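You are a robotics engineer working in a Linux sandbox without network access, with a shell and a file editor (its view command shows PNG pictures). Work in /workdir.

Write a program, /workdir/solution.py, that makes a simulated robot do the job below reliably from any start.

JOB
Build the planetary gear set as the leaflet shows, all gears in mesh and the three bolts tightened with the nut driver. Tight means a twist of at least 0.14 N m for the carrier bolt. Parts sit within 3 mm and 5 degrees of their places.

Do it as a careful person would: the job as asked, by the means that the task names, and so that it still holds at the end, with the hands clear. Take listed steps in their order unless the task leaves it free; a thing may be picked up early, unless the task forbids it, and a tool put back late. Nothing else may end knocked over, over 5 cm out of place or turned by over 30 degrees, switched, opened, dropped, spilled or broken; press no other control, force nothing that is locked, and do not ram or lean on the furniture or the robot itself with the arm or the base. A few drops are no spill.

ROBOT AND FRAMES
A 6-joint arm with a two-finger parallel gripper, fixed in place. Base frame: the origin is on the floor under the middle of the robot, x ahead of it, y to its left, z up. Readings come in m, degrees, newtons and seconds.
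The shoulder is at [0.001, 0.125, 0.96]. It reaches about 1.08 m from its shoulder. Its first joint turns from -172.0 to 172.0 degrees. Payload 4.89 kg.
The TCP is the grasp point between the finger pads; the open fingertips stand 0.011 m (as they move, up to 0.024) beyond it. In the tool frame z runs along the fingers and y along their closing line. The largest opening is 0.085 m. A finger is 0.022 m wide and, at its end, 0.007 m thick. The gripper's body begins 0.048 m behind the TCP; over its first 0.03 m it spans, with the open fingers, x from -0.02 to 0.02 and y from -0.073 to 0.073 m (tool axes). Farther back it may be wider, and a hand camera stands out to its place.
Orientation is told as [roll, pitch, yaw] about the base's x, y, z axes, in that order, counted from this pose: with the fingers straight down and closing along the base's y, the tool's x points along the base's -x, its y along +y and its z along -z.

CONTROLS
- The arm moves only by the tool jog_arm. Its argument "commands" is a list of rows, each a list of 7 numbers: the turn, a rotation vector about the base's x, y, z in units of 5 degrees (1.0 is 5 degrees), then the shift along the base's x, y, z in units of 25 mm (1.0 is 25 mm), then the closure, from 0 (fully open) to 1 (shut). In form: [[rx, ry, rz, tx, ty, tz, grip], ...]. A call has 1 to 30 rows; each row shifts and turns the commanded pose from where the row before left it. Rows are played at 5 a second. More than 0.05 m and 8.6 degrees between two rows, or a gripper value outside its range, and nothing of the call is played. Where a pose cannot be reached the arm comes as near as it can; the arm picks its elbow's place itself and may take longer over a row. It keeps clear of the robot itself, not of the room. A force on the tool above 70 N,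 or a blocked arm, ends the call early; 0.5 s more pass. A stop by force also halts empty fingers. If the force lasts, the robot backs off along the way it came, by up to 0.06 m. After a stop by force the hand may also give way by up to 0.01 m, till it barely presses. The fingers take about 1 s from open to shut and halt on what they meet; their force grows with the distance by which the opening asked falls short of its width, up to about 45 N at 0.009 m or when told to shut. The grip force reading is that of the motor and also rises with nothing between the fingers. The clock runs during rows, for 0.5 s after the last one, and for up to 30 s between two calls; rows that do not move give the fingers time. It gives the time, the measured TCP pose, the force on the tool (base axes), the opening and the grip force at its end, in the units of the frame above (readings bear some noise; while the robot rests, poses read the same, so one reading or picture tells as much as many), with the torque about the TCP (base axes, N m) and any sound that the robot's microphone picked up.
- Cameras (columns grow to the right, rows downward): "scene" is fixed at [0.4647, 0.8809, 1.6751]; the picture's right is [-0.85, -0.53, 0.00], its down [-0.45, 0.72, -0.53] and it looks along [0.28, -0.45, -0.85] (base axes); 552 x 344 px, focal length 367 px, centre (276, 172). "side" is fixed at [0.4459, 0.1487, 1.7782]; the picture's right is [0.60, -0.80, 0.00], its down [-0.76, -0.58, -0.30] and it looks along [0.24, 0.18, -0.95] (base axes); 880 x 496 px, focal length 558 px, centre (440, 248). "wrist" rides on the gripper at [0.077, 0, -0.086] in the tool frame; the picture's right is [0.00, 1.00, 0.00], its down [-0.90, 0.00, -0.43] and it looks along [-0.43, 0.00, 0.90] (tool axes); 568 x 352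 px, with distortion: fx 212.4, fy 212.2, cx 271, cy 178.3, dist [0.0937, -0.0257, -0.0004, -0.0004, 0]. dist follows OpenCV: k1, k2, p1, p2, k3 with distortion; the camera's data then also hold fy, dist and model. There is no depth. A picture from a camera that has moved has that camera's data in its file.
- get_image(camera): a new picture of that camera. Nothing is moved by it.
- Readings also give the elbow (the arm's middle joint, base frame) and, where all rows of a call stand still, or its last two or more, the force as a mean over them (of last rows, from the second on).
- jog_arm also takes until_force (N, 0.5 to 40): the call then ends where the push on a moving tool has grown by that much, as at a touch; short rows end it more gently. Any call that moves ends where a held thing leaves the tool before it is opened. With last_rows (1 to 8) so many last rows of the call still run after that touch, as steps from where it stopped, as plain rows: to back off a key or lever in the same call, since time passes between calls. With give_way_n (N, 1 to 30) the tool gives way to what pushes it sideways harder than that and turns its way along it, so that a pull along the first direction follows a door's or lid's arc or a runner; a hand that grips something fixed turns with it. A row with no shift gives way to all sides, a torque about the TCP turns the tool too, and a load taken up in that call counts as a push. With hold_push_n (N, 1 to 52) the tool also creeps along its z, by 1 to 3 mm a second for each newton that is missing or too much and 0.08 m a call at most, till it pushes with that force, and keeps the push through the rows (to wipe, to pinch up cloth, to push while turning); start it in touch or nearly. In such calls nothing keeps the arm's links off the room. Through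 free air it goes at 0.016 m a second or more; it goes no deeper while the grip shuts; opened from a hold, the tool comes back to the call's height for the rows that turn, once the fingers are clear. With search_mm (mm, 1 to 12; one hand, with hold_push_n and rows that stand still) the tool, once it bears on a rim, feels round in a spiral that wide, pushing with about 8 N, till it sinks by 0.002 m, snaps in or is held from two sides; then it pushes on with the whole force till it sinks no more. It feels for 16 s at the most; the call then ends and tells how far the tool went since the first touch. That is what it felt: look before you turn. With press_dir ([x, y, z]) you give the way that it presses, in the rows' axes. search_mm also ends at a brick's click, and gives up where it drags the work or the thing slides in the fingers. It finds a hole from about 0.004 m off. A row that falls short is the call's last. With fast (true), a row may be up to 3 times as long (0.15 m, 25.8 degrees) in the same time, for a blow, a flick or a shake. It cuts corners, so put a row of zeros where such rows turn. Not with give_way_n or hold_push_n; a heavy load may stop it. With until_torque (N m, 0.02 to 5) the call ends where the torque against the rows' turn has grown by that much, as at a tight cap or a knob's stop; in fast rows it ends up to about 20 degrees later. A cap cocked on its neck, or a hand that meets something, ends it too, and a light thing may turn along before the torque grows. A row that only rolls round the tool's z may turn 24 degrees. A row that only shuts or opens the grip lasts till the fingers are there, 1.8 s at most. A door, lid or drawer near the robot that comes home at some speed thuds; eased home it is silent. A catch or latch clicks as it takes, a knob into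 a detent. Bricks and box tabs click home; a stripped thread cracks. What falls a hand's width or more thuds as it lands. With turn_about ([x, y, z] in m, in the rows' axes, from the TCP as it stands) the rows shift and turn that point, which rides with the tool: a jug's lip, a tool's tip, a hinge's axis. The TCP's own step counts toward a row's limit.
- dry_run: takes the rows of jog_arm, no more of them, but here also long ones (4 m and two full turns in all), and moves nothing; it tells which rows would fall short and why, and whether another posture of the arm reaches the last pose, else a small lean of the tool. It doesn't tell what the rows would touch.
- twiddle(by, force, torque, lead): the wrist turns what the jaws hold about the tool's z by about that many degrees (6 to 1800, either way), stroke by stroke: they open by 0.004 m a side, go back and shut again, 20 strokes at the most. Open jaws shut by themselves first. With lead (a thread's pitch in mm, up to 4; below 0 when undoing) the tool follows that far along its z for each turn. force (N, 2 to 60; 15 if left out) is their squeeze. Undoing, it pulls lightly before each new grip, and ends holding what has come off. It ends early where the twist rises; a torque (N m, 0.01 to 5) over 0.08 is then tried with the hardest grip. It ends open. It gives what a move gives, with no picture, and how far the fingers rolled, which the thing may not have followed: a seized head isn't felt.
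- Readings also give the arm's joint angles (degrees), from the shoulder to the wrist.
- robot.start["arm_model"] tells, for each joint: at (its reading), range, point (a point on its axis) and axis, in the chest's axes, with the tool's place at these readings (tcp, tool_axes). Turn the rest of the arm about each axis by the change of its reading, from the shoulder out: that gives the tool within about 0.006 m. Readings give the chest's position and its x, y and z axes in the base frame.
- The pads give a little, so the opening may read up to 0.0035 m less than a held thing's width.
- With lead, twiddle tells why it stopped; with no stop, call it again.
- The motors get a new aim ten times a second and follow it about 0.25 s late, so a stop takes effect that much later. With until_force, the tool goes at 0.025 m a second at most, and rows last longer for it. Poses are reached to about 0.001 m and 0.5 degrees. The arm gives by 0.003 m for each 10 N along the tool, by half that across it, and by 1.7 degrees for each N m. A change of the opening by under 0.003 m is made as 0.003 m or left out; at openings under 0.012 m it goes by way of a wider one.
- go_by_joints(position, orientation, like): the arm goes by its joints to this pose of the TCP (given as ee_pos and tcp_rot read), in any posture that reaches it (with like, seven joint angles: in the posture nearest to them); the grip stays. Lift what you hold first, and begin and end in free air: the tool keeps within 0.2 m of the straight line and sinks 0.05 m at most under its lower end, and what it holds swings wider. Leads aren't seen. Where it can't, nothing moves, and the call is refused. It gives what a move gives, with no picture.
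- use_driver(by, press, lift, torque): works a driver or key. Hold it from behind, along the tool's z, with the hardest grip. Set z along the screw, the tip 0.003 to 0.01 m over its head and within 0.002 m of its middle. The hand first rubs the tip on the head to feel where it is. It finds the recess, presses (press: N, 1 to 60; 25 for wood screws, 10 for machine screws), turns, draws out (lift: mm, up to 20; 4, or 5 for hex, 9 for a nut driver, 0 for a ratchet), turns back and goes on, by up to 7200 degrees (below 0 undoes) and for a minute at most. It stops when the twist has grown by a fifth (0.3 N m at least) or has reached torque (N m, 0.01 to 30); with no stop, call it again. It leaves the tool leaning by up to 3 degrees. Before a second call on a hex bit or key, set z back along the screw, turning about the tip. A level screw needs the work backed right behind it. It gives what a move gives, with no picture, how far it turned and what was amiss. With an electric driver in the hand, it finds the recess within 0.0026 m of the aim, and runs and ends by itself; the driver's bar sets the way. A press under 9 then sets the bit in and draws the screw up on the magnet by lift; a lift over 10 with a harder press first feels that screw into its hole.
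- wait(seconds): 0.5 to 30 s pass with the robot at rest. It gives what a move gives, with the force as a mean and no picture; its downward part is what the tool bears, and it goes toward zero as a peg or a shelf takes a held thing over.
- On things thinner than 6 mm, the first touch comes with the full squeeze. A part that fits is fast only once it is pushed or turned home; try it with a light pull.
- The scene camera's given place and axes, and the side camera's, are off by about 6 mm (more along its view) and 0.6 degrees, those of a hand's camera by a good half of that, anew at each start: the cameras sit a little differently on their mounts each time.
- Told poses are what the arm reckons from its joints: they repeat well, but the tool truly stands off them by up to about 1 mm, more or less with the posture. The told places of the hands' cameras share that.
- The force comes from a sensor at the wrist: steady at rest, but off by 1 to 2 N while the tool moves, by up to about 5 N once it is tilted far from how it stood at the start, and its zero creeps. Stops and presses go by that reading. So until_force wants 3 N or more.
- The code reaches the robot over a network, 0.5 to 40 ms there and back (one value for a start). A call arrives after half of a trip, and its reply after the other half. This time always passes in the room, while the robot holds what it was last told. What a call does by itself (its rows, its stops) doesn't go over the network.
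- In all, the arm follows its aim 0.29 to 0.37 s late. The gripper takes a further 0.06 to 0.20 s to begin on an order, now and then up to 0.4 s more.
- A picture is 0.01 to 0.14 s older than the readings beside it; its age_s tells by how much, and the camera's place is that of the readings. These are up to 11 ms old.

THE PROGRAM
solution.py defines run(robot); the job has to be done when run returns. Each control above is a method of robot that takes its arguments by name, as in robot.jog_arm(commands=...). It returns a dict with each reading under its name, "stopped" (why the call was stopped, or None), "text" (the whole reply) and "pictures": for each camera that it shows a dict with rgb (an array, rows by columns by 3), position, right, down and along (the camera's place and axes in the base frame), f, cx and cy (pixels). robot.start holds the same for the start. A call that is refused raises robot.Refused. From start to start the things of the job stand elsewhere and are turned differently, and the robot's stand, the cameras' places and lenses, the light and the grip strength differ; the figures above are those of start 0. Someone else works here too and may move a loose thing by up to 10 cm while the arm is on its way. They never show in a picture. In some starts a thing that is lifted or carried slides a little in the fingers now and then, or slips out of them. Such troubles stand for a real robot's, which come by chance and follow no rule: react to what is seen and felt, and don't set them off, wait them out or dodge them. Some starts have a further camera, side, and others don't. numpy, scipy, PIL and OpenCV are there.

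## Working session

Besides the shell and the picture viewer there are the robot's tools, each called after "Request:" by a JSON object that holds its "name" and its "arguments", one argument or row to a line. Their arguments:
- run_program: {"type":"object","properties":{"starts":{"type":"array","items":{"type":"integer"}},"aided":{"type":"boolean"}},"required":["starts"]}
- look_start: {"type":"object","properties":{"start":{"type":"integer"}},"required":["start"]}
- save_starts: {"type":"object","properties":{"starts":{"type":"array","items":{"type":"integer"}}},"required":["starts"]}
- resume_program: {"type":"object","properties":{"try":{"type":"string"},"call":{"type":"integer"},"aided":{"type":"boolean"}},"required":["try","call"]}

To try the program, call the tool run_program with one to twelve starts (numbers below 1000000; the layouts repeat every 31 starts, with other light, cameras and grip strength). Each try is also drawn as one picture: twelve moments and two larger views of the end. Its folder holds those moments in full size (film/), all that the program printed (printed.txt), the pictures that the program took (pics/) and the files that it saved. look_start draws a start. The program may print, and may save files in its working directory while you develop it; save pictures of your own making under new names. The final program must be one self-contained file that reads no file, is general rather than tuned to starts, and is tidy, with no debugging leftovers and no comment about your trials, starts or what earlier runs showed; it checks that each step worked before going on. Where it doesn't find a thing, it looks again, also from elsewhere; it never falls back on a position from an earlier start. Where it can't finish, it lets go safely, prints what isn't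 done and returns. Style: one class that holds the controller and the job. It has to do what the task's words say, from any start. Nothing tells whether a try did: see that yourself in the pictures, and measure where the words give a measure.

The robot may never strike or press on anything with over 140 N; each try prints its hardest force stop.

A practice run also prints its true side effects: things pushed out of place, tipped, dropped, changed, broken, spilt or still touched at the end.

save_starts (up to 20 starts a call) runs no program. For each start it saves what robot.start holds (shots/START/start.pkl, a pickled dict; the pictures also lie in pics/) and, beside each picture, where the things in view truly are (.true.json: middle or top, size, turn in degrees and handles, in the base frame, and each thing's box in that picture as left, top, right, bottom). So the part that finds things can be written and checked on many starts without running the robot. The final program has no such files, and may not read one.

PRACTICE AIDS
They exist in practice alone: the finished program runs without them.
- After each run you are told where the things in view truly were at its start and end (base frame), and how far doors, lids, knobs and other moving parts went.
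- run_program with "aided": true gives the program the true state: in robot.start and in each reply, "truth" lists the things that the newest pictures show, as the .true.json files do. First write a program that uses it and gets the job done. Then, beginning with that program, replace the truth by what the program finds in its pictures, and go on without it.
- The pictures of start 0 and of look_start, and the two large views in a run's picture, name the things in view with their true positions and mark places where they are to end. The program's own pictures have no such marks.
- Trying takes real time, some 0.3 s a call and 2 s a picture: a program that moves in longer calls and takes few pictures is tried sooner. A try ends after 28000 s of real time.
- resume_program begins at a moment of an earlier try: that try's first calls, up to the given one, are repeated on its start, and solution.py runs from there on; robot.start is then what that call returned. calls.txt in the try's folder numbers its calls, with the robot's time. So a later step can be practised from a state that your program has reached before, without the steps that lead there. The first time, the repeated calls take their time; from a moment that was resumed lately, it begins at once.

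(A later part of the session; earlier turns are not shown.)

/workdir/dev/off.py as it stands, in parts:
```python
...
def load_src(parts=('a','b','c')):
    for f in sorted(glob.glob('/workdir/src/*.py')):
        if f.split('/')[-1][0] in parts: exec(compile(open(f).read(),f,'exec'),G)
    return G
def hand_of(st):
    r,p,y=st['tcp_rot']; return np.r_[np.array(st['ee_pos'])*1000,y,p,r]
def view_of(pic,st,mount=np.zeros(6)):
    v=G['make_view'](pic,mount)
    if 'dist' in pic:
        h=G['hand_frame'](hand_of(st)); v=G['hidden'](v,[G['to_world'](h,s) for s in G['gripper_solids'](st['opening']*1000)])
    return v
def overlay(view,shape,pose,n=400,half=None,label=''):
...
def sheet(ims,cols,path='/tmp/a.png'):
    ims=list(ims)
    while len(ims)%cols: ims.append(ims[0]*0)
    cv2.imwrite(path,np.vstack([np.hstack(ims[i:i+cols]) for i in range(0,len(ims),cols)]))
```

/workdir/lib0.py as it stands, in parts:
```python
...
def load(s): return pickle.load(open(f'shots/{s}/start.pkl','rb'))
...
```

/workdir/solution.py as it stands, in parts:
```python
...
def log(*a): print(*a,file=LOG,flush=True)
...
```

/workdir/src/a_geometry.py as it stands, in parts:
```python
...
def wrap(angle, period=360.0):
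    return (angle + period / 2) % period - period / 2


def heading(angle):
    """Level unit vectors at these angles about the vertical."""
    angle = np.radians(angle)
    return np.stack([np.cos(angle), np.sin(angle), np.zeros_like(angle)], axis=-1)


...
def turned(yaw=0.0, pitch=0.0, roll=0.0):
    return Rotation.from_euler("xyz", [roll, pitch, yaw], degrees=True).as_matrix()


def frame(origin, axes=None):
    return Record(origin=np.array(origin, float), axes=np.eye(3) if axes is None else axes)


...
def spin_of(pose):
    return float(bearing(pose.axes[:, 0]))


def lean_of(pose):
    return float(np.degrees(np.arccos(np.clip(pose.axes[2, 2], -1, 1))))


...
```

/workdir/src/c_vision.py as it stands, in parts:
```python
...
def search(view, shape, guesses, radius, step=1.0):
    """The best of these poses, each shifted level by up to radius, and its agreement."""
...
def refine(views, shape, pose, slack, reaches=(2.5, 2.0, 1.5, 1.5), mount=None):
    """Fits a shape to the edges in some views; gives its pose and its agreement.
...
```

```bash
cd /workdir && cat src/c_vision.py && cat dev/off.py && cat dev/base1.py && cat lib0.py show_truth.py
```

```text
# ---------------------------------------------------------------- pictures

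def project(view, points):
    """Pixel positions of points of the base frame."""
    local = (points - view.eye) @ view.axes.T
    depth = np.maximum(local[..., 2], 1.0)
    x, y = local[..., 0] / depth, local[..., 1] / depth
    k1, k2, p1, p2, k3 = view.dist
    r2 = np.minimum(x * x + y * y, 3.0)
    gain = 1 + r2 * (k1 + r2 * (k2 + r2 * k3))
    u = x * gain + 2 * p1 * x * y + p2 * (r2 + 2 * x * x)
    v = y * gain + 2 * p2 * x * y + p1 * (r2 + 2 * y * y)
    return np.stack([view.cx + view.fx * u, view.cy + view.fy * v], axis=-1)


def sample(image, pixels, outside=0.0):
    """Interpolated values of an image at pixel positions."""
    where = [pixels[..., 1], pixels[..., 0]]
    if image.ndim == 2:
        return ndimage.map_coordinates(image, where, order=1, cval=outside)
    return np.stack([sample(image[..., k], pixels, outside) for k in range(image.shape[2])], axis=-1)


def mount_view(view, mount):
    """Sets a view's camera to its told place, corrected by the mount's shift and turn."""
    view.eye = view.told.origin + mount[:3] @ view.told.axes
    view.axes = Rotation.from_rotvec(mount[3:], degrees=True).as_matrix() @ view.told.axes


def make_view(picture, mount):
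    """A picture with its camera, its colour ratios and a field of its edge directions."""
    left, _, right = np.linalg.svd([picture["right"], picture["down"], picture["along"]])
    raw = picture["rgb"].astype(np.float32)
    image = cv2.GaussianBlur(raw, (0, 0), 0.7)
    slope = (cv2.Sobel(image, cv2.CV_32F, 1, 0) + 1j * cv2.Sobel(image, cv2.CV_32F, 0, 1)) / 8
    power = (np.abs(slope) ** 2).sum(axis=2)
    grain = float(np.sqrt(np.median(power))) + 0.3
    logs = np.log(image + 8)
    view = Record(
        told=frame(1000 * np.asarray(picture["position"]), left @ right),
        fx=picture["f"], fy=picture.get("fy", picture["f"]), cx=picture["cx"], cy=picture["cy"],
        dist=picture.get("dist", np.zeros(5)), image=image, grain=grain,
        light=np.log(image.mean(axis=2) + 8),
        red=logs[..., 0] - logs[..., 1], blue=logs[..., 2] - logs[..., 1],
        edges=((slope ** 2).sum(axis=2) / (power + (2.5 * grain) ** 2)).astype(np.complex64),
        clear=np.pad(np.ones((raw.shape[0] - 4, raw.shape[1] - 4), np.float32), 2))
    mount_view(view, mount)
    return view


def hidden(view, solids):
    """A copy of a view in which the outlines of these convex point sets count as unseen."""
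    clear = view.clear.copy()
    for points in solids:
        hull = cv2.convexHull(np.clip(project(view, points), -4000, 4000).round().astype(np.int32))
        cv2.fillConvexPoly(clear, hull, 0.0)
    return Record(**{**vars(view), "clear": clear})


def outline(shape, pose, view):
    """The visible edges of a shape, as points, tangents and outward normals in its own frame."""
    eye = (view.eye - pose.origin) @ pose.axes
    rows = []
    for piece in shape:
        middle = np.array([piece.x, piece.y, 0.0])
        normals = circle(1.0, count=int(np.clip(4 * piece.radius, 16, 80)))
        tangents = np.cross(UP, normals)
        for z, facing in ((piece.top, 1), (piece.bottom, -1)):
            if z is None:
                continue
            points = middle + piece.radius * normals + z * UP
            face_seen = facing * (eye[2] - z) > 0
            wall_seen = ((eye - points) * normals).sum(axis=1) > 0
            if piece.hollow:
                weights = np.full(len(points), 1.0 * face_seen)
            else:
                weights = np.where(wall_seen != face_seen, 1.0, 0.5 * face_seen)
            rows.append((points, tangents, normals, np.full(len(points), piece.hollow), weights * piece.weight))
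        if piece.bottom is not None and not piece.hollow:
            heights = np.arange(piece.bottom + 0.5, piece.top, 0.8)[:, None] * UP
            for side in np.outer([1, -1], unit(np.cross(UP, eye - middle))):
                count = len(heights)
                rows.append((middle + piece.radius * side + heights, np.tile(UP, (count, 1)),
                             np.tile(side, (count, 1)), np.zeros(count, bool), np.full(count, piece.weight)))
    points, tangents, normals, dark, weights = (np.concatenate(column) for column in zip(*rows))
    pixels = project(view, to_world(pose, points))
    along = unit(project(view, to_world(pose, points + 0.1 * tangents)) - pixels)
    across = np.stack([along[:, 1], -along[:, 0]], axis=1)
    outward = project(view, to_world(pose, points + 0.1 * normals)) - pixels
    across *= np.where((across * outward).sum(axis=1) < 0, -1, 1)[:, None]
    keep = weights > 0
    return Record(points=points[keep], pixels=pixels[keep], across=across[keep], dark=dark[keep], weights=weights[keep])


def agreement(view, pixels, across, weights):
    """Mean agreement, from -1 to 1, of the picture's edges with model edges at these pixels."""
    height, width = view.clear.shape
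    columns = np.clip(pixels[..., 0].round().astype(int), 0, width - 1)
    rows = np.clip(pixels[..., 1].round().astype(int), 0, height - 1)
    seen = view.clear[rows, columns] * weights
    match = (view.edges[rows, columns] * (across[:, 0] - 1j * across[:, 1]) ** 2).real
    return (match * seen).sum(axis=-1) / np.maximum(seen.sum(axis=-1), 0.35 * weights.sum())


def search(view, shape, guesses, radius, step=1.0):
    """The best of these poses, each shifted level by up to radius, and its agreement."""
    ticks = np.arange(-int(radius / step), int(radius / step) + 1) * step
    shifts = corners(ticks, ticks, (0,))
    shifts = shifts[np.linalg.norm(shifts, axis=1) <= radius]
    best, best_score = guesses[0], -1.0
    for pose in guesses:
        edges = outline(shape, pose, view)
        pixels = project(view, to_world(pose, edges.points) + shifts[:, None])
        scores = agreement(view, pixels, edges.across, edges.weights)
        if scores.max() > best_score:
            best, best_score = frame(pose.origin + shifts[scores.argmax()], pose.axes), float(scores.max())
    return best, best_score


def nearest_edges(view, edges, reach):
    """For each model point, the place of the picture's edge across it, and a weight."""
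    ticks = np.arange(-reach - 1, reach + 1.01, 0.25)
    lines = edges.pixels[:, None] + ticks[:, None] * edges.across[:, None]
    profile = sample(view.image, lines)
    steps, ticks = profile[:, 6:] - profile[:, :-6], ticks[3:-3]
    strength = np.linalg.norm(steps, axis=2) * (~edges.dark[:, None] | (steps.sum(axis=2) > 0))
    peaks = (strength[:, 1:-1] >= strength[:, :-2]) & (strength[:, 1:-1] > strength[:, 2:])
    merit = peaks * strength[:, 1:-1] * np.exp(-0.5 * (ticks[1:-1] / (0.6 * reach)) ** 2)
    rows, best = np.arange(len(merit)), merit.argmax(axis=1) + 1
    before, peak, after = (strength[rows, best + k] for k in (-1, 0, 1))
    offsets = ticks[best] + 0.125 * (before - after) / np.minimum(before - 2 * peak + after, -1e-6)
    usable = (merit.max(axis=1) > 0) & (sample(view.clear, lines).min(axis=1) > 0.99)
    weights = usable * edges.weights * np.clip(peak / (6 * view.grain) - 0.3, 0, 1)
    return edges.pixels + (usable * offsets)[:, None] * edges.across, weights


def refine(views, shape, pose, slack, reaches=(2.5, 2.0, 1.5, 1.5), mount=None):
    """Fits a shape to the edges in some views; gives its pose and its agreement.

    slack says how far the pose may be off: along x, y, z and about x, y, z.
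    A mount, where given, is fitted too and changed in place.
    """
    free = np.array(list(slack) + ([] if mount is None else [5, 5, 5, 0.6, 0.6, 0.6]), float)
    first_mount = None if mount is None else mount.copy()

    def posed(change):
        change = change * free
        if mount is not None:
            mount[:] = first_mount + change[6:]
            for view in views:
                mount_view(view, mount)
        return frame(pose.origin + change[:3], Rotation.from_rotvec(change[3:6], degrees=True).as_matrix() @ pose.axes)

    def misses(change):
        moved = posed(change)
        return np.concatenate([((project(view, to_world(moved, edges.points)) - places) * edges.across).sum(axis=1)
                               for view, edges, (places, _) in zip(views, outlines, matches)])

    change = np.zeros(len(free))
    for reach in reaches:
        outlines = [outline(shape, posed(change), view) for view in views]
        matches = [nearest_edges(view, edges, reach) for view, edges in zip(views, outlines)]
        trust = np.concatenate([weights for _, weights in matches])
        errors = misses(change)
        slopes = np.stack([(misses(change + 0.01 * row) - errors) / 0.01 for row in np.eye(len(free))], axis=1)
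        step = np.zeros(len(free))
        for _ in range(4):
            weights = trust / (1 + ((errors + slopes @ step) / (0.25 * reach)) ** 2)
            step = -np.linalg.solve(slopes.T * weights @ slopes + np.eye(len(free)), slopes.T * weights @ errors + change)
        change += step
    fitted = posed(change)
    outlines = [outline(shape, fitted, view) for view in views]
    scores = [agreement(view, edges.pixels, edges.across, edges.weights) for view, edges in zip(views, outlines)]
    return fitted, float(np.mean(scores))


def ring_values(view, image, pose, radius, z, count=48):
    """The values of one of a view's images round a circle on a part, where that is not hidden."""
    pixels = project(view, to_world(pose, circle(radius, z, count)))
    return sample(image, pixels)[sample(view.clear, pixels) > 0.99]


def tooth_phase(views, pose, gear):
    """The angle of a gear's teeth about its axis, in its own frame, and how clearly they show."""
    angles = np.arange(720) * 0.5
    total, seen = 0j, 1.0
    for view, radius in itertools.product(views, gear.tooth_radii):
        pixels = project(view, to_world(pose, circle(radius, gear.tooth_top, len(angles))))
        clear = sample(view.clear, pixels) > 0.99
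        values = sample(view.light, pixels) + 1.5 * sample(view.red, pixels)
        span = len(angles) // gear.teeth
        values -= ndimage.uniform_filter1d(values, span, mode="wrap")
        clear = ndimage.minimum_filter1d(clear, span, mode="wrap")
        total += (clear * values * np.exp(1j * np.radians(gear.teeth * angles))).sum()
        seen += clear.sum()
    return np.degrees(np.angle(total)) / gear.teeth, abs(total) / seen

import sys,glob,pickle
import numpy as np, cv2
G={}
def load_src(parts=('a','b','c')):
    for f in sorted(glob.glob('/workdir/src/*.py')):
        if f.split('/')[-1][0] in parts: exec(compile(open(f).read(),f,'exec'),G)
    return G
def hand_of(st):
    r,p,y=st['tcp_rot']; return np.r_[np.array(st['ee_pos'])*1000,y,p,r]
def view_of(pic,st,mount=np.zeros(6)):
    v=G['make_view'](pic,mount)
    if 'dist' in pic:
        h=G['hand_frame'](hand_of(st)); v=G['hidden'](v,[G['to_world'](h,s) for s in G['gripper_solids'](st['opening']*1000)])
    return v
def overlay(view,shape,pose,n=400,half=None,label=''):
    e=G['outline'](shape,pose,view); uv=e.pixels; c=(uv.min(0)+uv.max(0))/2; half=half or max((uv.max(0)-uv.min(0)).max()*0.7,20)
    k=n/2/half; M=np.array([[1/k,0,c[0]-half],[0,1/k,c[1]-half]])
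    im=view.image[:,:,::-1].copy(); im[view.clear<.5]=im[view.clear<.5]*0.7+[40,0,0]
    a=cv2.warpAffine(im,M,(n,n),flags=cv2.INTER_CUBIC|cv2.WARP_INVERSE_MAP)
    a=(255*(np.clip(a,0,255)/255.)**0.7).astype(np.uint8)
    for q in (uv-c+half)*k: cv2.circle(a,tuple(np.round(q).astype(int)),1,(255,0,255),-1)
    cv2.putText(a,label,(3,14),0,.45,(0,255,255),1)
    return a
def sheet(ims,cols,path='/tmp/a.png'):
    ims=list(ims)
    while len(ims)%cols: ims.append(ims[0]*0)
    cv2.imwrite(path,np.vstack([np.hstack(ims[i:i+cols]) for i in range(0,len(ims),cols)]))
import numpy as np, pickle, time, os, sys, cv2
from scipy.spatial.transform import Rotation as Rot
DOWN=np.diag([-1.,1,-1])
def ori(yaw,pitch=0,roll=0): return Rot.from_euler('xyz',[roll,pitch,yaw],degrees=True).as_matrix()@DOWN
def wrap(a,per=360): return (a+per/2)%per-per/2
def unit(a): return np.array([np.cos(np.radians(a)),np.sin(np.radians(a)),0])
LOG=open('log.txt','w')
def log(*a): print(*a,file=LOG,flush=True)
class B:
    def __init__(s,robot):
        s.r=robot; s.last=robot.start; s.grip=0.; s.shots=[]
        s.aim=np.array(s.last['ee_pos']); r,p,y=s.last['tcp_rot']; s.ang=np.array([y,p,r],float)
        s.axis=np.array([0.06,0,0.96])
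    def show(s,tag):
        l=s.last
        log(tag,'t',l['time'],l['ee_pos'],l['tcp_rot'],'F',l['contact_force'],l['moment'],'op',l['opening'],l['grasp_force'],(l['stopped'] or '')[:150], l.get('sound',''))
    def jog(s,rows,**k):
        s.last=s.r.jog_arm(commands=[[float(x) for x in r] for r in rows],**k)
        s.show('jog %d %s'%(len(rows),k or ''))
        return s.last
    def sync(s):
        s.aim=np.array(s.last['ee_pos']); r,p,y=s.last['tcp_rot']; s.ang=np.array([s.ang[0]+wrap(y-s.ang[0]),p,r])
    def move(s,p=None,yaw=None,pitch=None,roll=None,step=0.04,turn=8,rest=0,**k):
        p=s.aim if p is None else np.array(p,float)
        e0=s.ang; e1=np.array([e0[i] if v is None else v for i,v in enumerate((yaw,pitch,roll))],float)
        d=p-s.aim; Rc=ori(*e0)
        n=int(max(1,np.ceil(np.linalg.norm(d)/step),np.ceil(np.linalg.norm(e1-e0)/turn)))
        rows=[]
        for i in range(n):
            R=ori(*(e0+(e1-e0)*(i+1)/n)); rv=Rot.from_matrix(R@Rc.T).as_rotvec(degrees=True); Rc=R
            rows.append(list(rv/5)+list(d/n/0.025)+[s.grip])
        rows+=[[0]*6+[s.grip]]*rest
        s.aim=p.copy(); s.ang=e1
        while rows:
            l=s.jog(rows[:30],**k); rows=rows[30:]
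            if l['stopped'] or 'out of reach' in l['text']:
                if 'until_force' in k and l['stopped']: s.aim[2]=l['ee_pos'][2]
                else: s.sync(); log('SHORT',l['text'].split('elbow')[1][:300])
                return False
        return True
    def fingers(s,w):
        s.grip=float(np.clip(1-w/0.085,0,1)); s.jog([[0]*6+[s.grip]])
    def pic(s,name,cam='wrist'):
        l=s.r.get_image(camera=cam)
        s.shots.append((name,l['pictures'][cam],s.last,l.get('truth')))
        return l
    def save(s):
        pickle.dump(s.shots,open('log.pkl','wb'))
import numpy as np, cv2, json, pickle, glob
def load(s): return pickle.load(open(f'shots/{s}/start.pkl','rb'))
def truth(s):
    seen={}
    for f in sorted(glob.glob(f'shots/{s}/pics/*.true.json')):
        for t in json.load(open(f))['things']:
            seen[(t['name'],tuple(t['centre']))]=t
    return list(seen.values())
def proj(p,P):
    d=np.asarray(P,float)-p['position']
    z=d@p['along']; x=d@p['right']/z; y=d@p['down']/z
    if 'dist' in p:
        k1,k2,p1,p2,k3=p['dist']; r2=x*x+y*y; k=1+k1*r2+k2*r2*r2
        x,y=x*k+2*p1*x*y+p2*(r2+2*x*x), y*k+p1*(r2+2*y*y)+2*p2*x*y
    return p['cx']+p['f']*x, p['cy']+p.get('fy',p['f'])*y
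def ortho(p,c,half,res,z):
    n=int(2*half/res)
    g=(np.arange(n)-n/2+.5)*res
    X,Y=np.meshgrid(c[0]-g,c[1]-g,indexing='ij')
    u,v=proj(p,np.stack([X,Y,np.full_like(X,z)],-1))
    return cv2.remap(p['rgb'],u.astype(np.float32),v.astype(np.float32),cv2.INTER_CUBIC)
import json,glob,sys,pickle
for s in sys.argv[1:]:
    seen={}
    for f in sorted(glob.glob(f'shots/{s}/pics/*.true.json')):
        for t in json.load(open(f))['things']:
            seen[(t['name'],tuple(t['centre']))]=t
    d=pickle.load(open(f'shots/{s}/start.pkl','rb'))
    print('start',s,d['ee_pos'],d['tcp_rot'],d['chest position'] if 'chest position' in d else '', list(d['pictures']))
    for k in sorted(seen):
        t=seen[k]; print('  ',t['name'],t['centre'],t['size'],t['yaw'],t['tilt'],t['foot_top_z'],{a:b for a,b in t.items() if a not in('name','centre','size','yaw','tilt','foot_top_z','box')})
```

```bash
cd /workdir && ls start0/pics runs/008_start4 runs/008_start4/pics | head -60; python3 show_truth.py 0 4
```

```text
runs/008_start4:
calls.txt
film
film.png
log.pkl
log.txt
pics
printed.txt
solution.py

runs/008_start4/pics:
000_scene.json
000_scene.png
000_side.json
000_side.png
000_wrist.json
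000_wrist.png
002_wrist.json
002_wrist.png
004_wrist.json
004_wrist.png
007_wrist.json
007_wrist.png
009_wrist.json
009_wrist.png
011_wrist.json
011_wrist.png
014_wrist.json
014_wrist.png
016_wrist.json
016_wrist.png
018_wrist.json
018_wrist.png
021_wrist.json
021_wrist.png
023_wrist.json
023_wrist.png
025_wrist.json
025_wrist.png
028_wrist.json
028_wrist.png
032_wrist.json
032_wrist.png
034_wrist.json
034_wrist.png
037_wrist.json
037_wrist.png
039_wrist.json
039_wrist.png
042_wrist.json
042_wrist.png
044_wrist.json
044_wrist.png
046_wrist.json
046_wrist.png
049_wrist.json
049_wrist.png

start0/pics:
000_scene.json
start 0 [0.4646, 0.3402, 1.0404] [0.0, 0.0, 0.0] [-0.0001, -0.0001, 0.9599] ['scene', 'wrist', 'side']
   bronze thrust washer [0.712, 0.491, 0.759] [0.03, 0.03, 0.002] -100.0 0 [0.758, 0.76] {}
   bronze thrust washer [0.721, 0.538, 0.759] [0.03, 0.03, 0.002] -100.0 0 [0.758, 0.76] {}
   bronze thrust washer [0.73, 0.585, 0.759] [0.03, 0.03, 0.002] -100.0 0 [0.758, 0.76] {}
   bronze thrust washer [0.738, 0.633, 0.759] [0.03, 0.03, 0.002] -100.0 0 [0.758, 0.76] {}
   carrier bolt [0.712, 0.806, 0.747] [0.013, 0.013, 0.025] 50.0 90 [0.74, 0.753] {}
   carrier plate [0.873, 0.687, 0.75] [0.106, 0.106, 0.02] 52.0 0 [0.74, 0.76] {}
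   needle bearing [0.572, 0.698, 0.749] [0.018, 0.018, 0.018] 82.0 0 [0.74, 0.758] {}
   needle bearing [0.646, 0.334, 0.749] [0.018, 0.018, 0.018] 68.0 0 [0.74, 0.758] {}
   needle bearing [0.771, 0.722, 0.749] [0.018, 0.018, 0.018] 52.0 0 [0.74, 0.758] {}
   planet carrier [0.804, 0.344, 0.757] [0.144, 0.144, 0.035] -111.0 0 [0.74, 0.775] {}
   planet gear [0.546, 0.06, 0.749] [0.041, 0.042, 0.018] 40.0 0 [0.74, 0.758] {}
   planet gear [0.558, -0.008, 0.749] [0.041, 0.042, 0.018] -2.0 0 [0.74, 0.758] {}
   planet gear [0.682, 0.162, 0.749] [0.041, 0.042, 0.018] 177.0 0 [0.74, 0.758] {}
   ring gear [0.791, 0.108, 0.756] [0.136, 0.136, 0.033] -176.0 0 [0.74, 0.773] {}
   sun gear [0.612, 0.404, 0.768] [0.049, 0.049, 0.056] 177.0 0 [0.74, 0.796] {}
   thrust bearing [0.646, 0.236, 0.745] [0.042, 0.042, 0.01] -107.0 0 [0.74, 0.75] {}
start 4 [0.6039, 0.0373, 1.046] [0.0, 0.1, 0.0] [-0.0001, -0.0001, 0.9601] ['scene', 'wrist', 'side']
   bronze thrust washer [0.613, 0.562, 0.759] [0.03, 0.03, 0.002] -93.0 0 [0.758, 0.76] {}
   bronze thrust washer [0.616, 0.61, 0.759] [0.03, 0.03, 0.002] -93.0 0 [0.758, 0.76] {}
   bronze thrust washer [0.618, 0.658, 0.759] [0.03, 0.03, 0.002] -93.0 0 [0.758, 0.76] {}
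   bronze thrust washer [0.621, 0.706, 0.759] [0.03, 0.03, 0.002] -93.0 0 [0.758, 0.76] {}
   carrier bolt [0.82, 0.49, 0.747] [0.013, 0.013, 0.025] 168.0 90 [0.74, 0.753] {}
   carrier plate [0.751, 0.766, 0.75] [0.106, 0.106, 0.02] 72.0 0 [0.74, 0.76] {}
   needle bearing [0.51, 0.63, 0.749] [0.018, 0.018, 0.018] -94.0 90 [0.736, 0.762] {}
   needle bearing [0.58, 0.657, 0.758] [0.018, 0.018, 0.018] -104.0 0 [0.749, 0.767] {}
   needle bearing [0.61, 0.826, 0.749] [0.018, 0.018, 0.018] 1.0 0 [0.74, 0.758] {}
   planet carrier [0.693, 0.433, 0.757] [0.144, 0.144, 0.035] -86.0 0 [0.74, 0.775] {}
   planet gear [0.549, 0.123, 0.749] [0.041, 0.042, 0.018] -137.0 0 [0.74, 0.758] {}
   planet gear [0.629, 0.209, 0.749] [0.041, 0.042, 0.018] -39.0 0 [0.74, 0.758] {}
   planet gear [0.652, -0.076, 0.749] [0.041, 0.042, 0.018] 46.0 0 [0.74, 0.758] {}
   ring gear [0.745, 0.216, 0.756] [0.136, 0.136, 0.033] -178.0 0 [0.74, 0.773] {}
   sun gear [0.506, 0.384, 0.768] [0.049, 0.049, 0.056] 81.0 0 [0.74, 0.796] {}
   thrust bearing [0.561, 0.285, 0.745] [0.042, 0.042, 0.01] -3.0 0 [0.74, 0.75] {}
```

View /workdir/start0/pics/000_side.png

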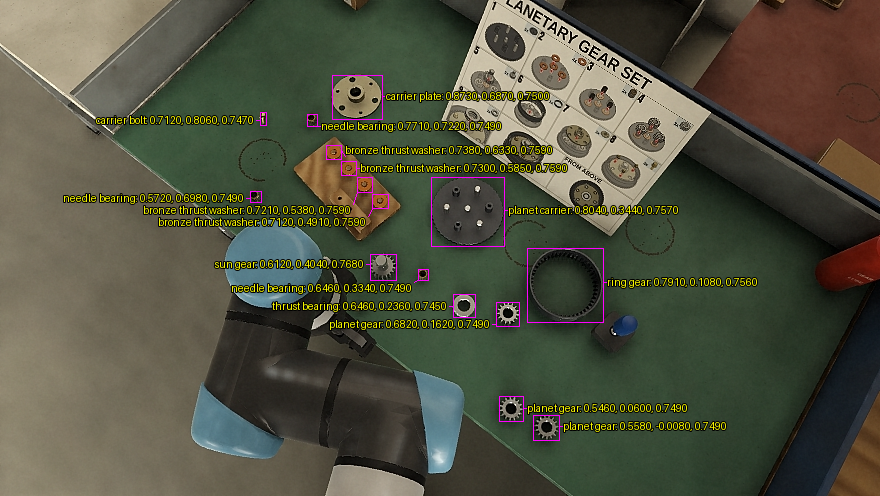

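```bash
cd /workdir && cat solution.py && cat > /tmp/t1.py <<'EOF'
import sys; sys.path.insert(0,'/workdir/dev')
from off import *
L=pickle.load(open('/workdir/runs/008_start31/log.pkl','rb'))
ims=[]
for n,p,st,tr in L:
    if n=='survey': ims.append(p['rgb'][:,:,::-1].copy()); print(np.round(hand_of(st)))
sheet(ims,3)
EOF
python3 /tmp/t1.py
```

```text
import numpy as np, pickle, time, os, sys, cv2
from scipy.spatial.transform import Rotation as Rot
DOWN=np.diag([-1.,1,-1])
def ori(yaw,pitch=0,roll=0): return Rot.from_euler('xyz',[roll,pitch,yaw],degrees=True).as_matrix()@DOWN
def wrap(a,per=360): return (a+per/2)%per-per/2
def unit(a): return np.array([np.cos(np.radians(a)),np.sin(np.radians(a)),0])
LOG=open('log.txt','w')
def log(*a): print(*a,file=LOG,flush=True)
class B:
    def __init__(s,robot):
        s.r=robot; s.last=robot.start; s.grip=0.; s.shots=[]
        s.aim=np.array(s.last['ee_pos']); r,p,y=s.last['tcp_rot']; s.ang=np.array([y,p,r],float)
        s.axis=np.array([0.06,0,0.96])
    def show(s,tag):
        l=s.last
        log(tag,'t',l['time'],l['ee_pos'],l['tcp_rot'],'F',l['contact_force'],l['moment'],'op',l['opening'],l['grasp_force'],(l['stopped'] or '')[:150], l.get('sound',''))
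    def jog(s,rows,**k):
        s.last=s.r.jog_arm(commands=[[float(x) for x in r] for r in rows],**k)
        s.show('jog %d %s'%(len(rows),k or ''))
        return s.last
    def sync(s):
        s.aim=np.array(s.last['ee_pos']); r,p,y=s.last['tcp_rot']; s.ang=np.array([s.ang[0]+wrap(y-s.ang[0]),p,r])
    def move(s,p=None,yaw=None,pitch=None,roll=None,step=0.04,turn=8,rest=0,**k):
        p=s.aim if p is None else np.array(p,float)
        e0=s.ang; e1=np.array([e0[i] if v is None else v for i,v in enumerate((yaw,pitch,roll))],float)
        d=p-s.aim; Rc=ori(*e0)
        n=int(max(1,np.ceil(np.linalg.norm(d)/step),np.ceil(np.linalg.norm(e1-e0)/turn)))
        rows=[]
        for i in range(n):
            R=ori(*(e0+(e1-e0)*(i+1)/n)); rv=Rot.from_matrix(R@Rc.T).as_rotvec(degrees=True); Rc=R
            rows.append(list(rv/5)+list(d/n/0.025)+[s.grip])
        rows+=[[0]*6+[s.grip]]*rest
        s.aim=p.copy(); s.ang=e1
        while rows:
            l=s.jog(rows[:30],**k); rows=rows[30:]
            if l['stopped'] or 'out of reach' in l['text']:
                if 'until_force' in k and l['stopped']: s.aim[2]=l['ee_pos'][2]
                else: s.sync(); log('SHORT',l['text'].split('elbow')[1][:300])
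                return False
        return True
    def fingers(s,w):
        s.grip=float(np.clip(1-w/0.085,0,1)); s.jog([[0]*6+[s.grip]])
    def pic(s,name,cam='wrist'):
        l=s.r.get_image(camera=cam)
        s.shots.append((name,l['pictures'][cam],s.last,l.get('truth')))
        return l
    def save(s):
        pickle.dump(s.shots,open('log.pkl','wb'))
def run(robot):
    b=B(robot)
    T={}
    for t in robot.start['truth']: T.setdefault(t['name'],[]).append(t)
    b.shots.append(('scene',robot.start['pictures']['scene'],robot.start,robot.start['truth']))
    A=np.array([.06,0,0]); azs=[np.degrees(np.arctan2(t['centre'][1],t['centre'][0]-.06)) for t in robot.start['truth']]
    grid=np.arange(np.floor(min(azs)/16)*16,max(azs)+16,16)
    cur=np.degrees(np.arctan2(b.aim[1],b.aim[0]-.06))
    if abs(cur-grid[0])>abs(cur-grid[-1]): grid=grid[::-1]
    for az in grid:
        b.move(A+0.58*unit(az)+[0,0,0.97],az,10,rest=1); b.pic('survey')
    for az in grid[::-1]+np.sign(grid[0]-grid[-1])*-8:
        b.move(A+0.80*unit(az)+[0,0,0.97],az,0,rest=1); b.pic('survey')
    p=np.array(T['planet carrier'][0]['centre']); az=np.degrees(np.arctan2(p[1],p[0]-.06))
    b.move([p[0],p[1],0.95],az,0)
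    for y,pit,z,back in ((0,0,.90,0),(-120,20,.83,.02),(-60,0,.81,0),(0,0,.81,0.),(60,0,.81,0),(120,20,.83,.02),(90,0,.83,.06),(0,-12,.83,-.02)):
        b.move(np.array([p[0],p[1],z])+unit(az+y)*back,az+y,pit,rest=2); b.pic('carrier')
    b.save()
[ 618. -160.  970.  -16.   10.   -0.]
[640.   0. 970.   0.  10.   0.]
[617. 160. 970.  16.  10.   0.]
[552. 307. 970.  32.  10.   0.]
[448. 431. 970.  48.  10.   0.]
[313. 522. 970.  64.  10.   0.]
[306. 761. 970.  72.   0.   0.]
[507. 662. 970.  56.   0.  -0.]
[673. 514. 970.  40.   0.   0.]
[791. 325. 970.  24.   0.   0.]
[852. 111. 970.   8.   0.  -0.]
[ 852. -112.  970.   -8.   -0.    0.]
```

View /tmp/a.png

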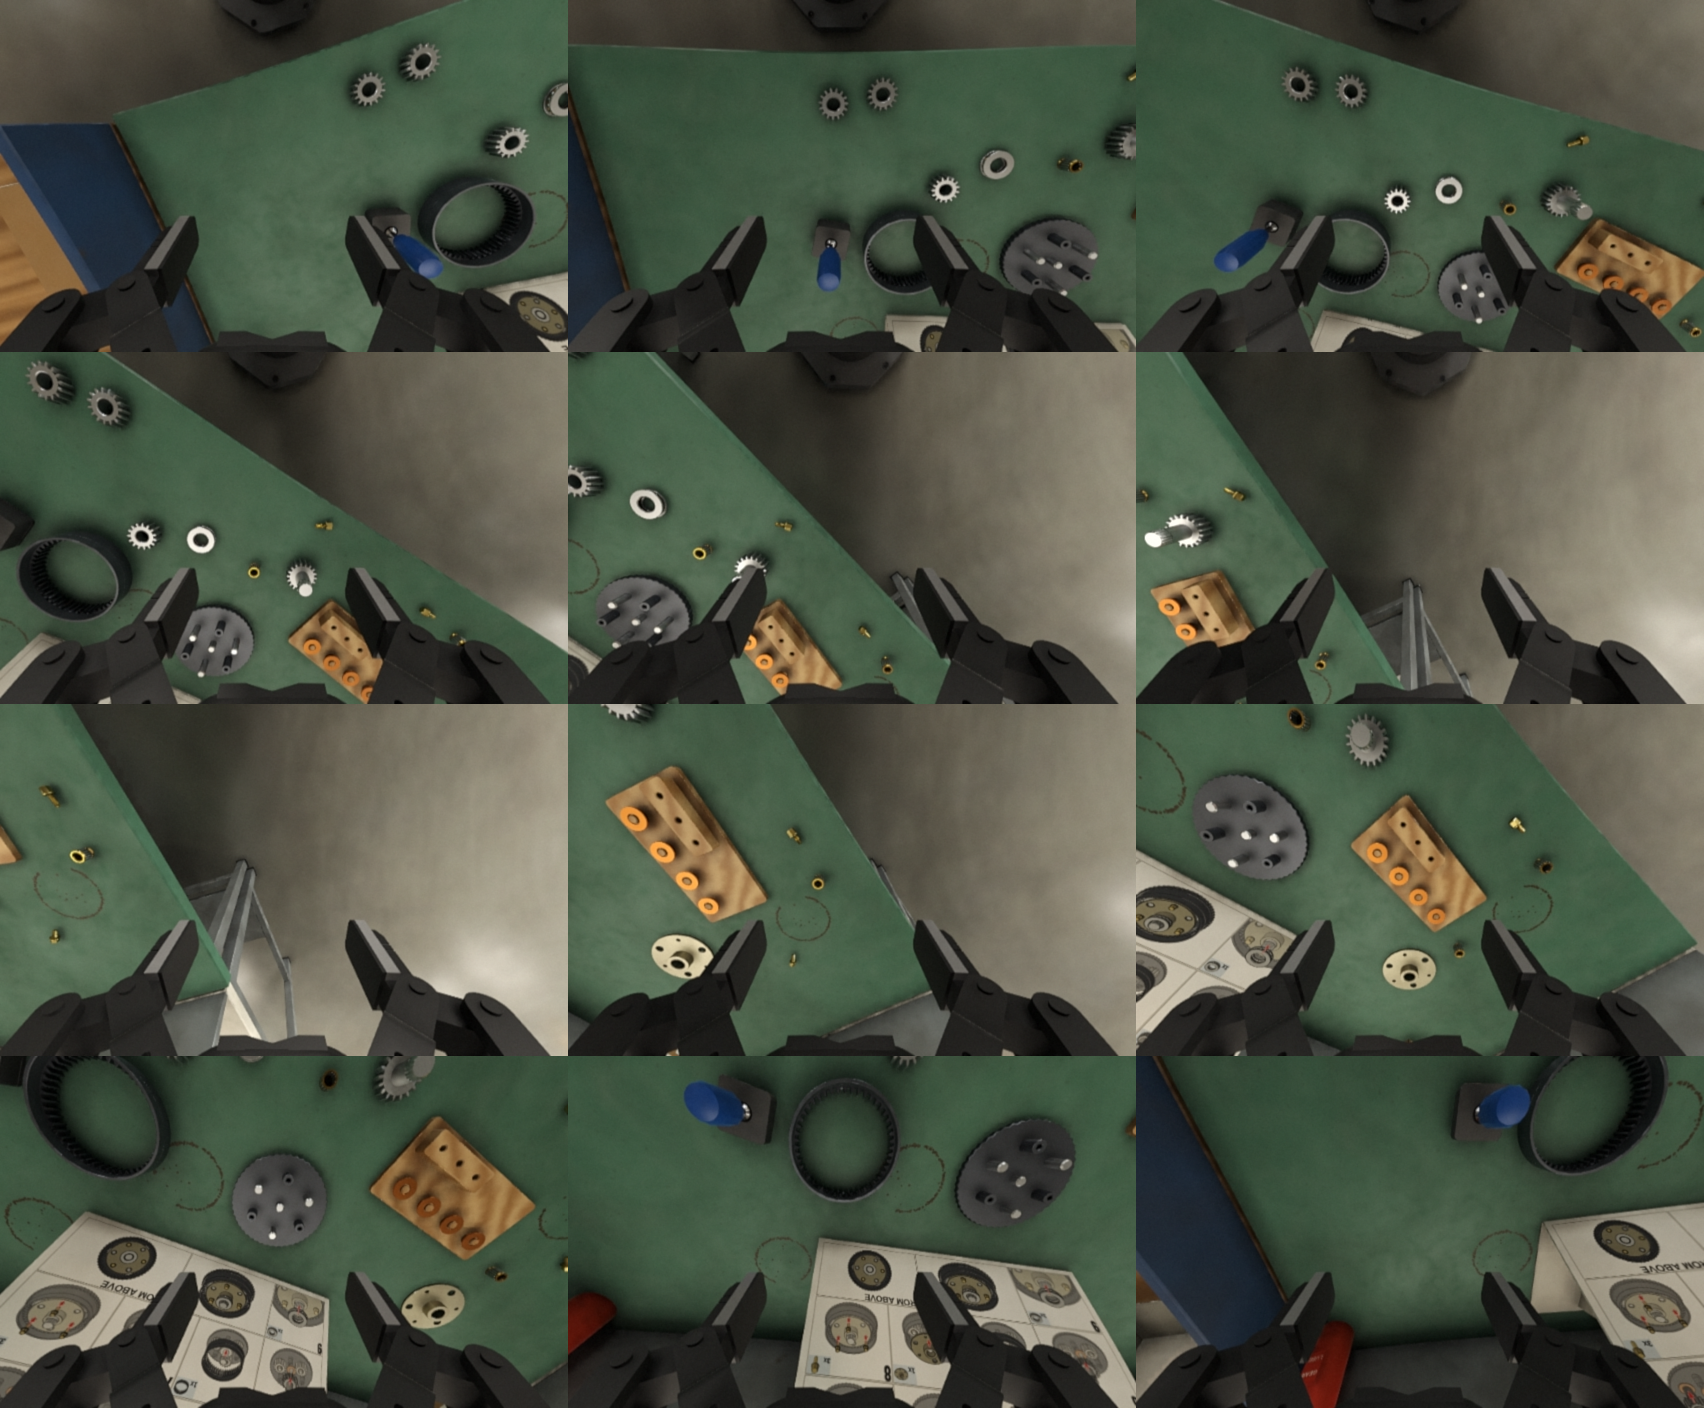

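```bash
cd /workdir && cat > src/b_parts.py <<'EOF'

# ---------------------------------------------------------------- the parts

def solid(radius, bottom, top, at=(0, 0), weight=1.0):
    return Record(x=at[0], y=at[1], radius=radius, bottom=bottom, top=top, hollow=False, weight=weight)


def bore(radius, top, at=(0, 0), weight=1.0):
    return Record(x=at[0], y=at[1], radius=radius, bottom=None, top=top, hollow=True, weight=weight)


PINS = 41.25 * heading(np.array([0.0, 120.0, 240.0]))
POSTS = 42.0 * heading(np.array([60.0, 180.0, 300.0]))
CARRIER_FLOOR, CENTRE_PIN_TOP, POST_TOP, PIN_TOP = 10.0, 24.0, 30.5, 35.0

CARRIER = Record(name="carrier", shape=[
    solid(71, 0, CARRIER_FLOOR, weight=0.5), solid(5, None, CENTRE_PIN_TOP),
    *(solid(5.5, None, PIN_TOP, at) for at in PINS),
    *(solid(6, None, POST_TOP, at, 0.5) for at in POSTS), *(bore(3, POST_TOP, at) for at in POSTS)])
WASHER = Record(name="washer", shape=[solid(15, 0, 2), solid(6.8, None, 2, weight=0.3)])
NEEDLE = Record(name="needle bearing", shape=[solid(9, 0, 18), bore(6.2, 18)])
PLANET = Record(name="planet gear", shape=[bore(9.4, 18), solid(15.6, None, 18, weight=0.3)], teeth=15, tooth_radii=(17.8,), tooth_top=18)
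SUN = Record(name="sun gear", shape=[solid(9.7, 18, 56)], teeth=18, tooth_radii=(21.5,), tooth_top=18)
RING = Record(name="ring gear", shape=[solid(68, 0, 33), solid(65, None, 33)], teeth=48, tooth_radii=(59.5, 61), tooth_top=18)
PLATE = Record(name="carrier plate", shape=[solid(53, 0, 5), solid(17, 5, 20, weight=0.5), bore(11.3, 20),
    *(bore(6.2, 5, at) for at in PINS), *(bore(3.3, 5, at) for at in POSTS)])
THRUST = Record(name="thrust bearing", shape=[solid(21, 0, 10), solid(11.2, None, 10)])
BOLT = Record(name="bolt", shape=[solid(2.5, 0, 16), solid(6.5, 16, 17), solid(5.4, 17, 25)])
EOF
cat > /tmp/t2.py <<'EOF'
import sys,time; sys.path.insert(0,'/workdir/dev')
from off import *
load_src('abc'); globals().update(G)
np.set_printoptions(precision=2,suppress=True,linewidth=150)
ims=[]
for s in (31,1,4,10,14,19,21,28,6,12):
    L=pickle.load(open(f'/workdir/runs/008_start{s}/log.pkl','rb'))
    C=[x for x in L if x[0]=='carrier']
    t=[t for t in C[0][3] if t['name']=='planet carrier'][0]
    mount=np.zeros(6); vs=[view_of(p,st,mount) for _,p,st,_ in C]
    true=frame([t['centre'][0]*1000,t['centre'][1]*1000,740],turned(t['yaw']))
    t0=time.time()
    pose,sc=search(vs[0],CARRIER.shape,[frame(true.origin+[5,-4,0],turned(a)) for a in range(0,120,5)],14,1.5)
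    t1=time.time()
    pose,sc=refine(vs[:1],CARRIER.shape,pose,(5,5,.1,.01,.01,5))
    pose,sc2=refine(vs,CARRIER.shape,pose,(5,5,5,.3,.3,5),(9,7,5,4,3,2.5,2,1.5,1.5),mount)
    print(s,round(sc,2),round(sc2,2),pose.origin-true.origin,round(wrap(spin_of(pose)-t['yaw'],120),2),round(lean_of(pose),2),mount,round(t1-t0,2),round(time.time()-t1,2))
    pickle.dump(mount,open(f'/workdir/runs/008_start{s}/mount.pkl','wb'))
    if s in (31,): ims+=[overlay(v,CARRIER.shape,pose) for v in vs]
    print('    ',np.array([refine([v],CARRIER.shape,pose,(2,2,.01,.01,.01,2))[0].origin[:2]-pose.origin[:2] for v in vs]).T.round(2).tolist())
sheet(ims,4)
EOF
python3 /tmp/t2.py
```

```text
31 0.72 0.65 [-0.15 -0.24 -0.04] 0.09 0.25 [ 0.49 -0.1  -3.57 -0.09  0.05  0.04] 0.12 0.28
     [[-0.37, -0.13, 0.22, 0.0, 0.21, -0.31, 0.06, 0.5], [-0.13, 0.2, 0.21, 0.09, -0.03, -0.01, -0.24, 0.06]]
1 0.48 0.66 [-0.72  0.4  -0.45] 0.5 0.13 [ 2.29  1.99 -7.85 -0.01 -0.19  0.42] 0.12 0.29
     [[-0.39, -0.05, 0.21, 0.01, 0.05, -0.16, -0.02, 0.27], [-0.1, 0.16, -0.24, 0.2, -0.22, 0.17, -0.08, 0.07]]
4 0.56 0.62 [-1.5   0.06 -0.77] -0.49 0.12 [ 1.91 -1.08 -7.05 -0.07 -0.01  0.21] 0.11 0.28
     [[-0.05, -0.1, -0.07, 0.13, 0.11, -0.12, 0.18, 0.07], [-0.07, 0.05, 0.09, 0.05, 0.12, -0.1, -0.2, 0.2]]
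10 0.73 0.67 [ 0.06 -0.05 -0.27] 0.08 0.26 [-1.6   0.25 -2.57  0.19 -0.42  0.33] 0.1 0.28
     [[-0.29, -0.13, 0.01, 0.13, 0.2, -0.14, -0.1, 0.4], [-0.2, -0.01, 0.23, 0.02, 0.06, -0.09, -0.19, 0.21]]
14 0.71 0.64 [ 0.19 -0.03  0.22] 0.98 0.22 [ 3.22  1.12 -1.48  0.09 -0.58  0.48] 0.1 0.3
     [[-0.33, -0.05, -0.01, 0.13, 0.14, -0.2, 0.45, 0.52], [-0.08, 0.03, 0.06, 0.13, -0.09, 0.19, 0.05, 0.29]]
19 0.64 0.65 [-0.36 -0.53 -0.46] 0.38 0.27 [-1.22 -3.3   5.26 -0.16 -0.09 -0.14] 0.12 0.29
     [[-0.33, -0.23, 0.15, -0.04, 0.09, -0.08, 0.14, 0.46], [-0.09, -0.1, 0.17, 0.17, 0.02, 0.06, -0.17, 0.19]]
21 0.66 0.59 [-0.8  -0.19  0.07] 0.19 0.17 [-0.16 -2.3  -2.53  0.37 -0.12 -0.1 ] 0.11 0.29
     [[-0.27, 0.11, -0.02, 0.02, 0.14, -0.19, 0.01, 0.23], [-0.19, 0.04, 0.11, 0.06, 0.08, -0.04, 0.01, 0.06]]
28 0.64 0.57 [-0.08  0.11 -0.63] -0.4 0.25 [ 3.09 -1.96 -1.85  0.13  0.03  0.08] 0.11 0.27
     [[-0.28, -0.09, 0.07, -0.21, 0.23, -0.1, 0.17, 0.17], [-0.02, -0.01, 0.02, 0.09, 0.25, -0.19, -0.21, -0.18]]
6 0.68 0.68 [-0.6  -1.25  0.26] 0.01 0.22 [ 1.64  1.24 -4.91 -0.54 -0.14  0.21] 0.11 0.31
     [[-0.2, -0.05, 0.13, 0.08, 0.04, 0.14, -0.19, 0.27], [0.35, 0.16, -0.22, 0.26, 0.11, -0.16, -0.14, -0.09]]
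12 0.66 0.64 [-0.1  -0.95 -0.06] -0.1 0.09 [ 0.71  0.99 -2.53  0.06 -0.02  0.24] 0.11 0.29
     [[-0.16, -0.01, 0.06, -0.07, 0.07, 0.04, 0.07, 0.08], [-0.13, -0.02, -0.0, 0.0, 0.04, 0.08, -0.02, 0.24]]
```

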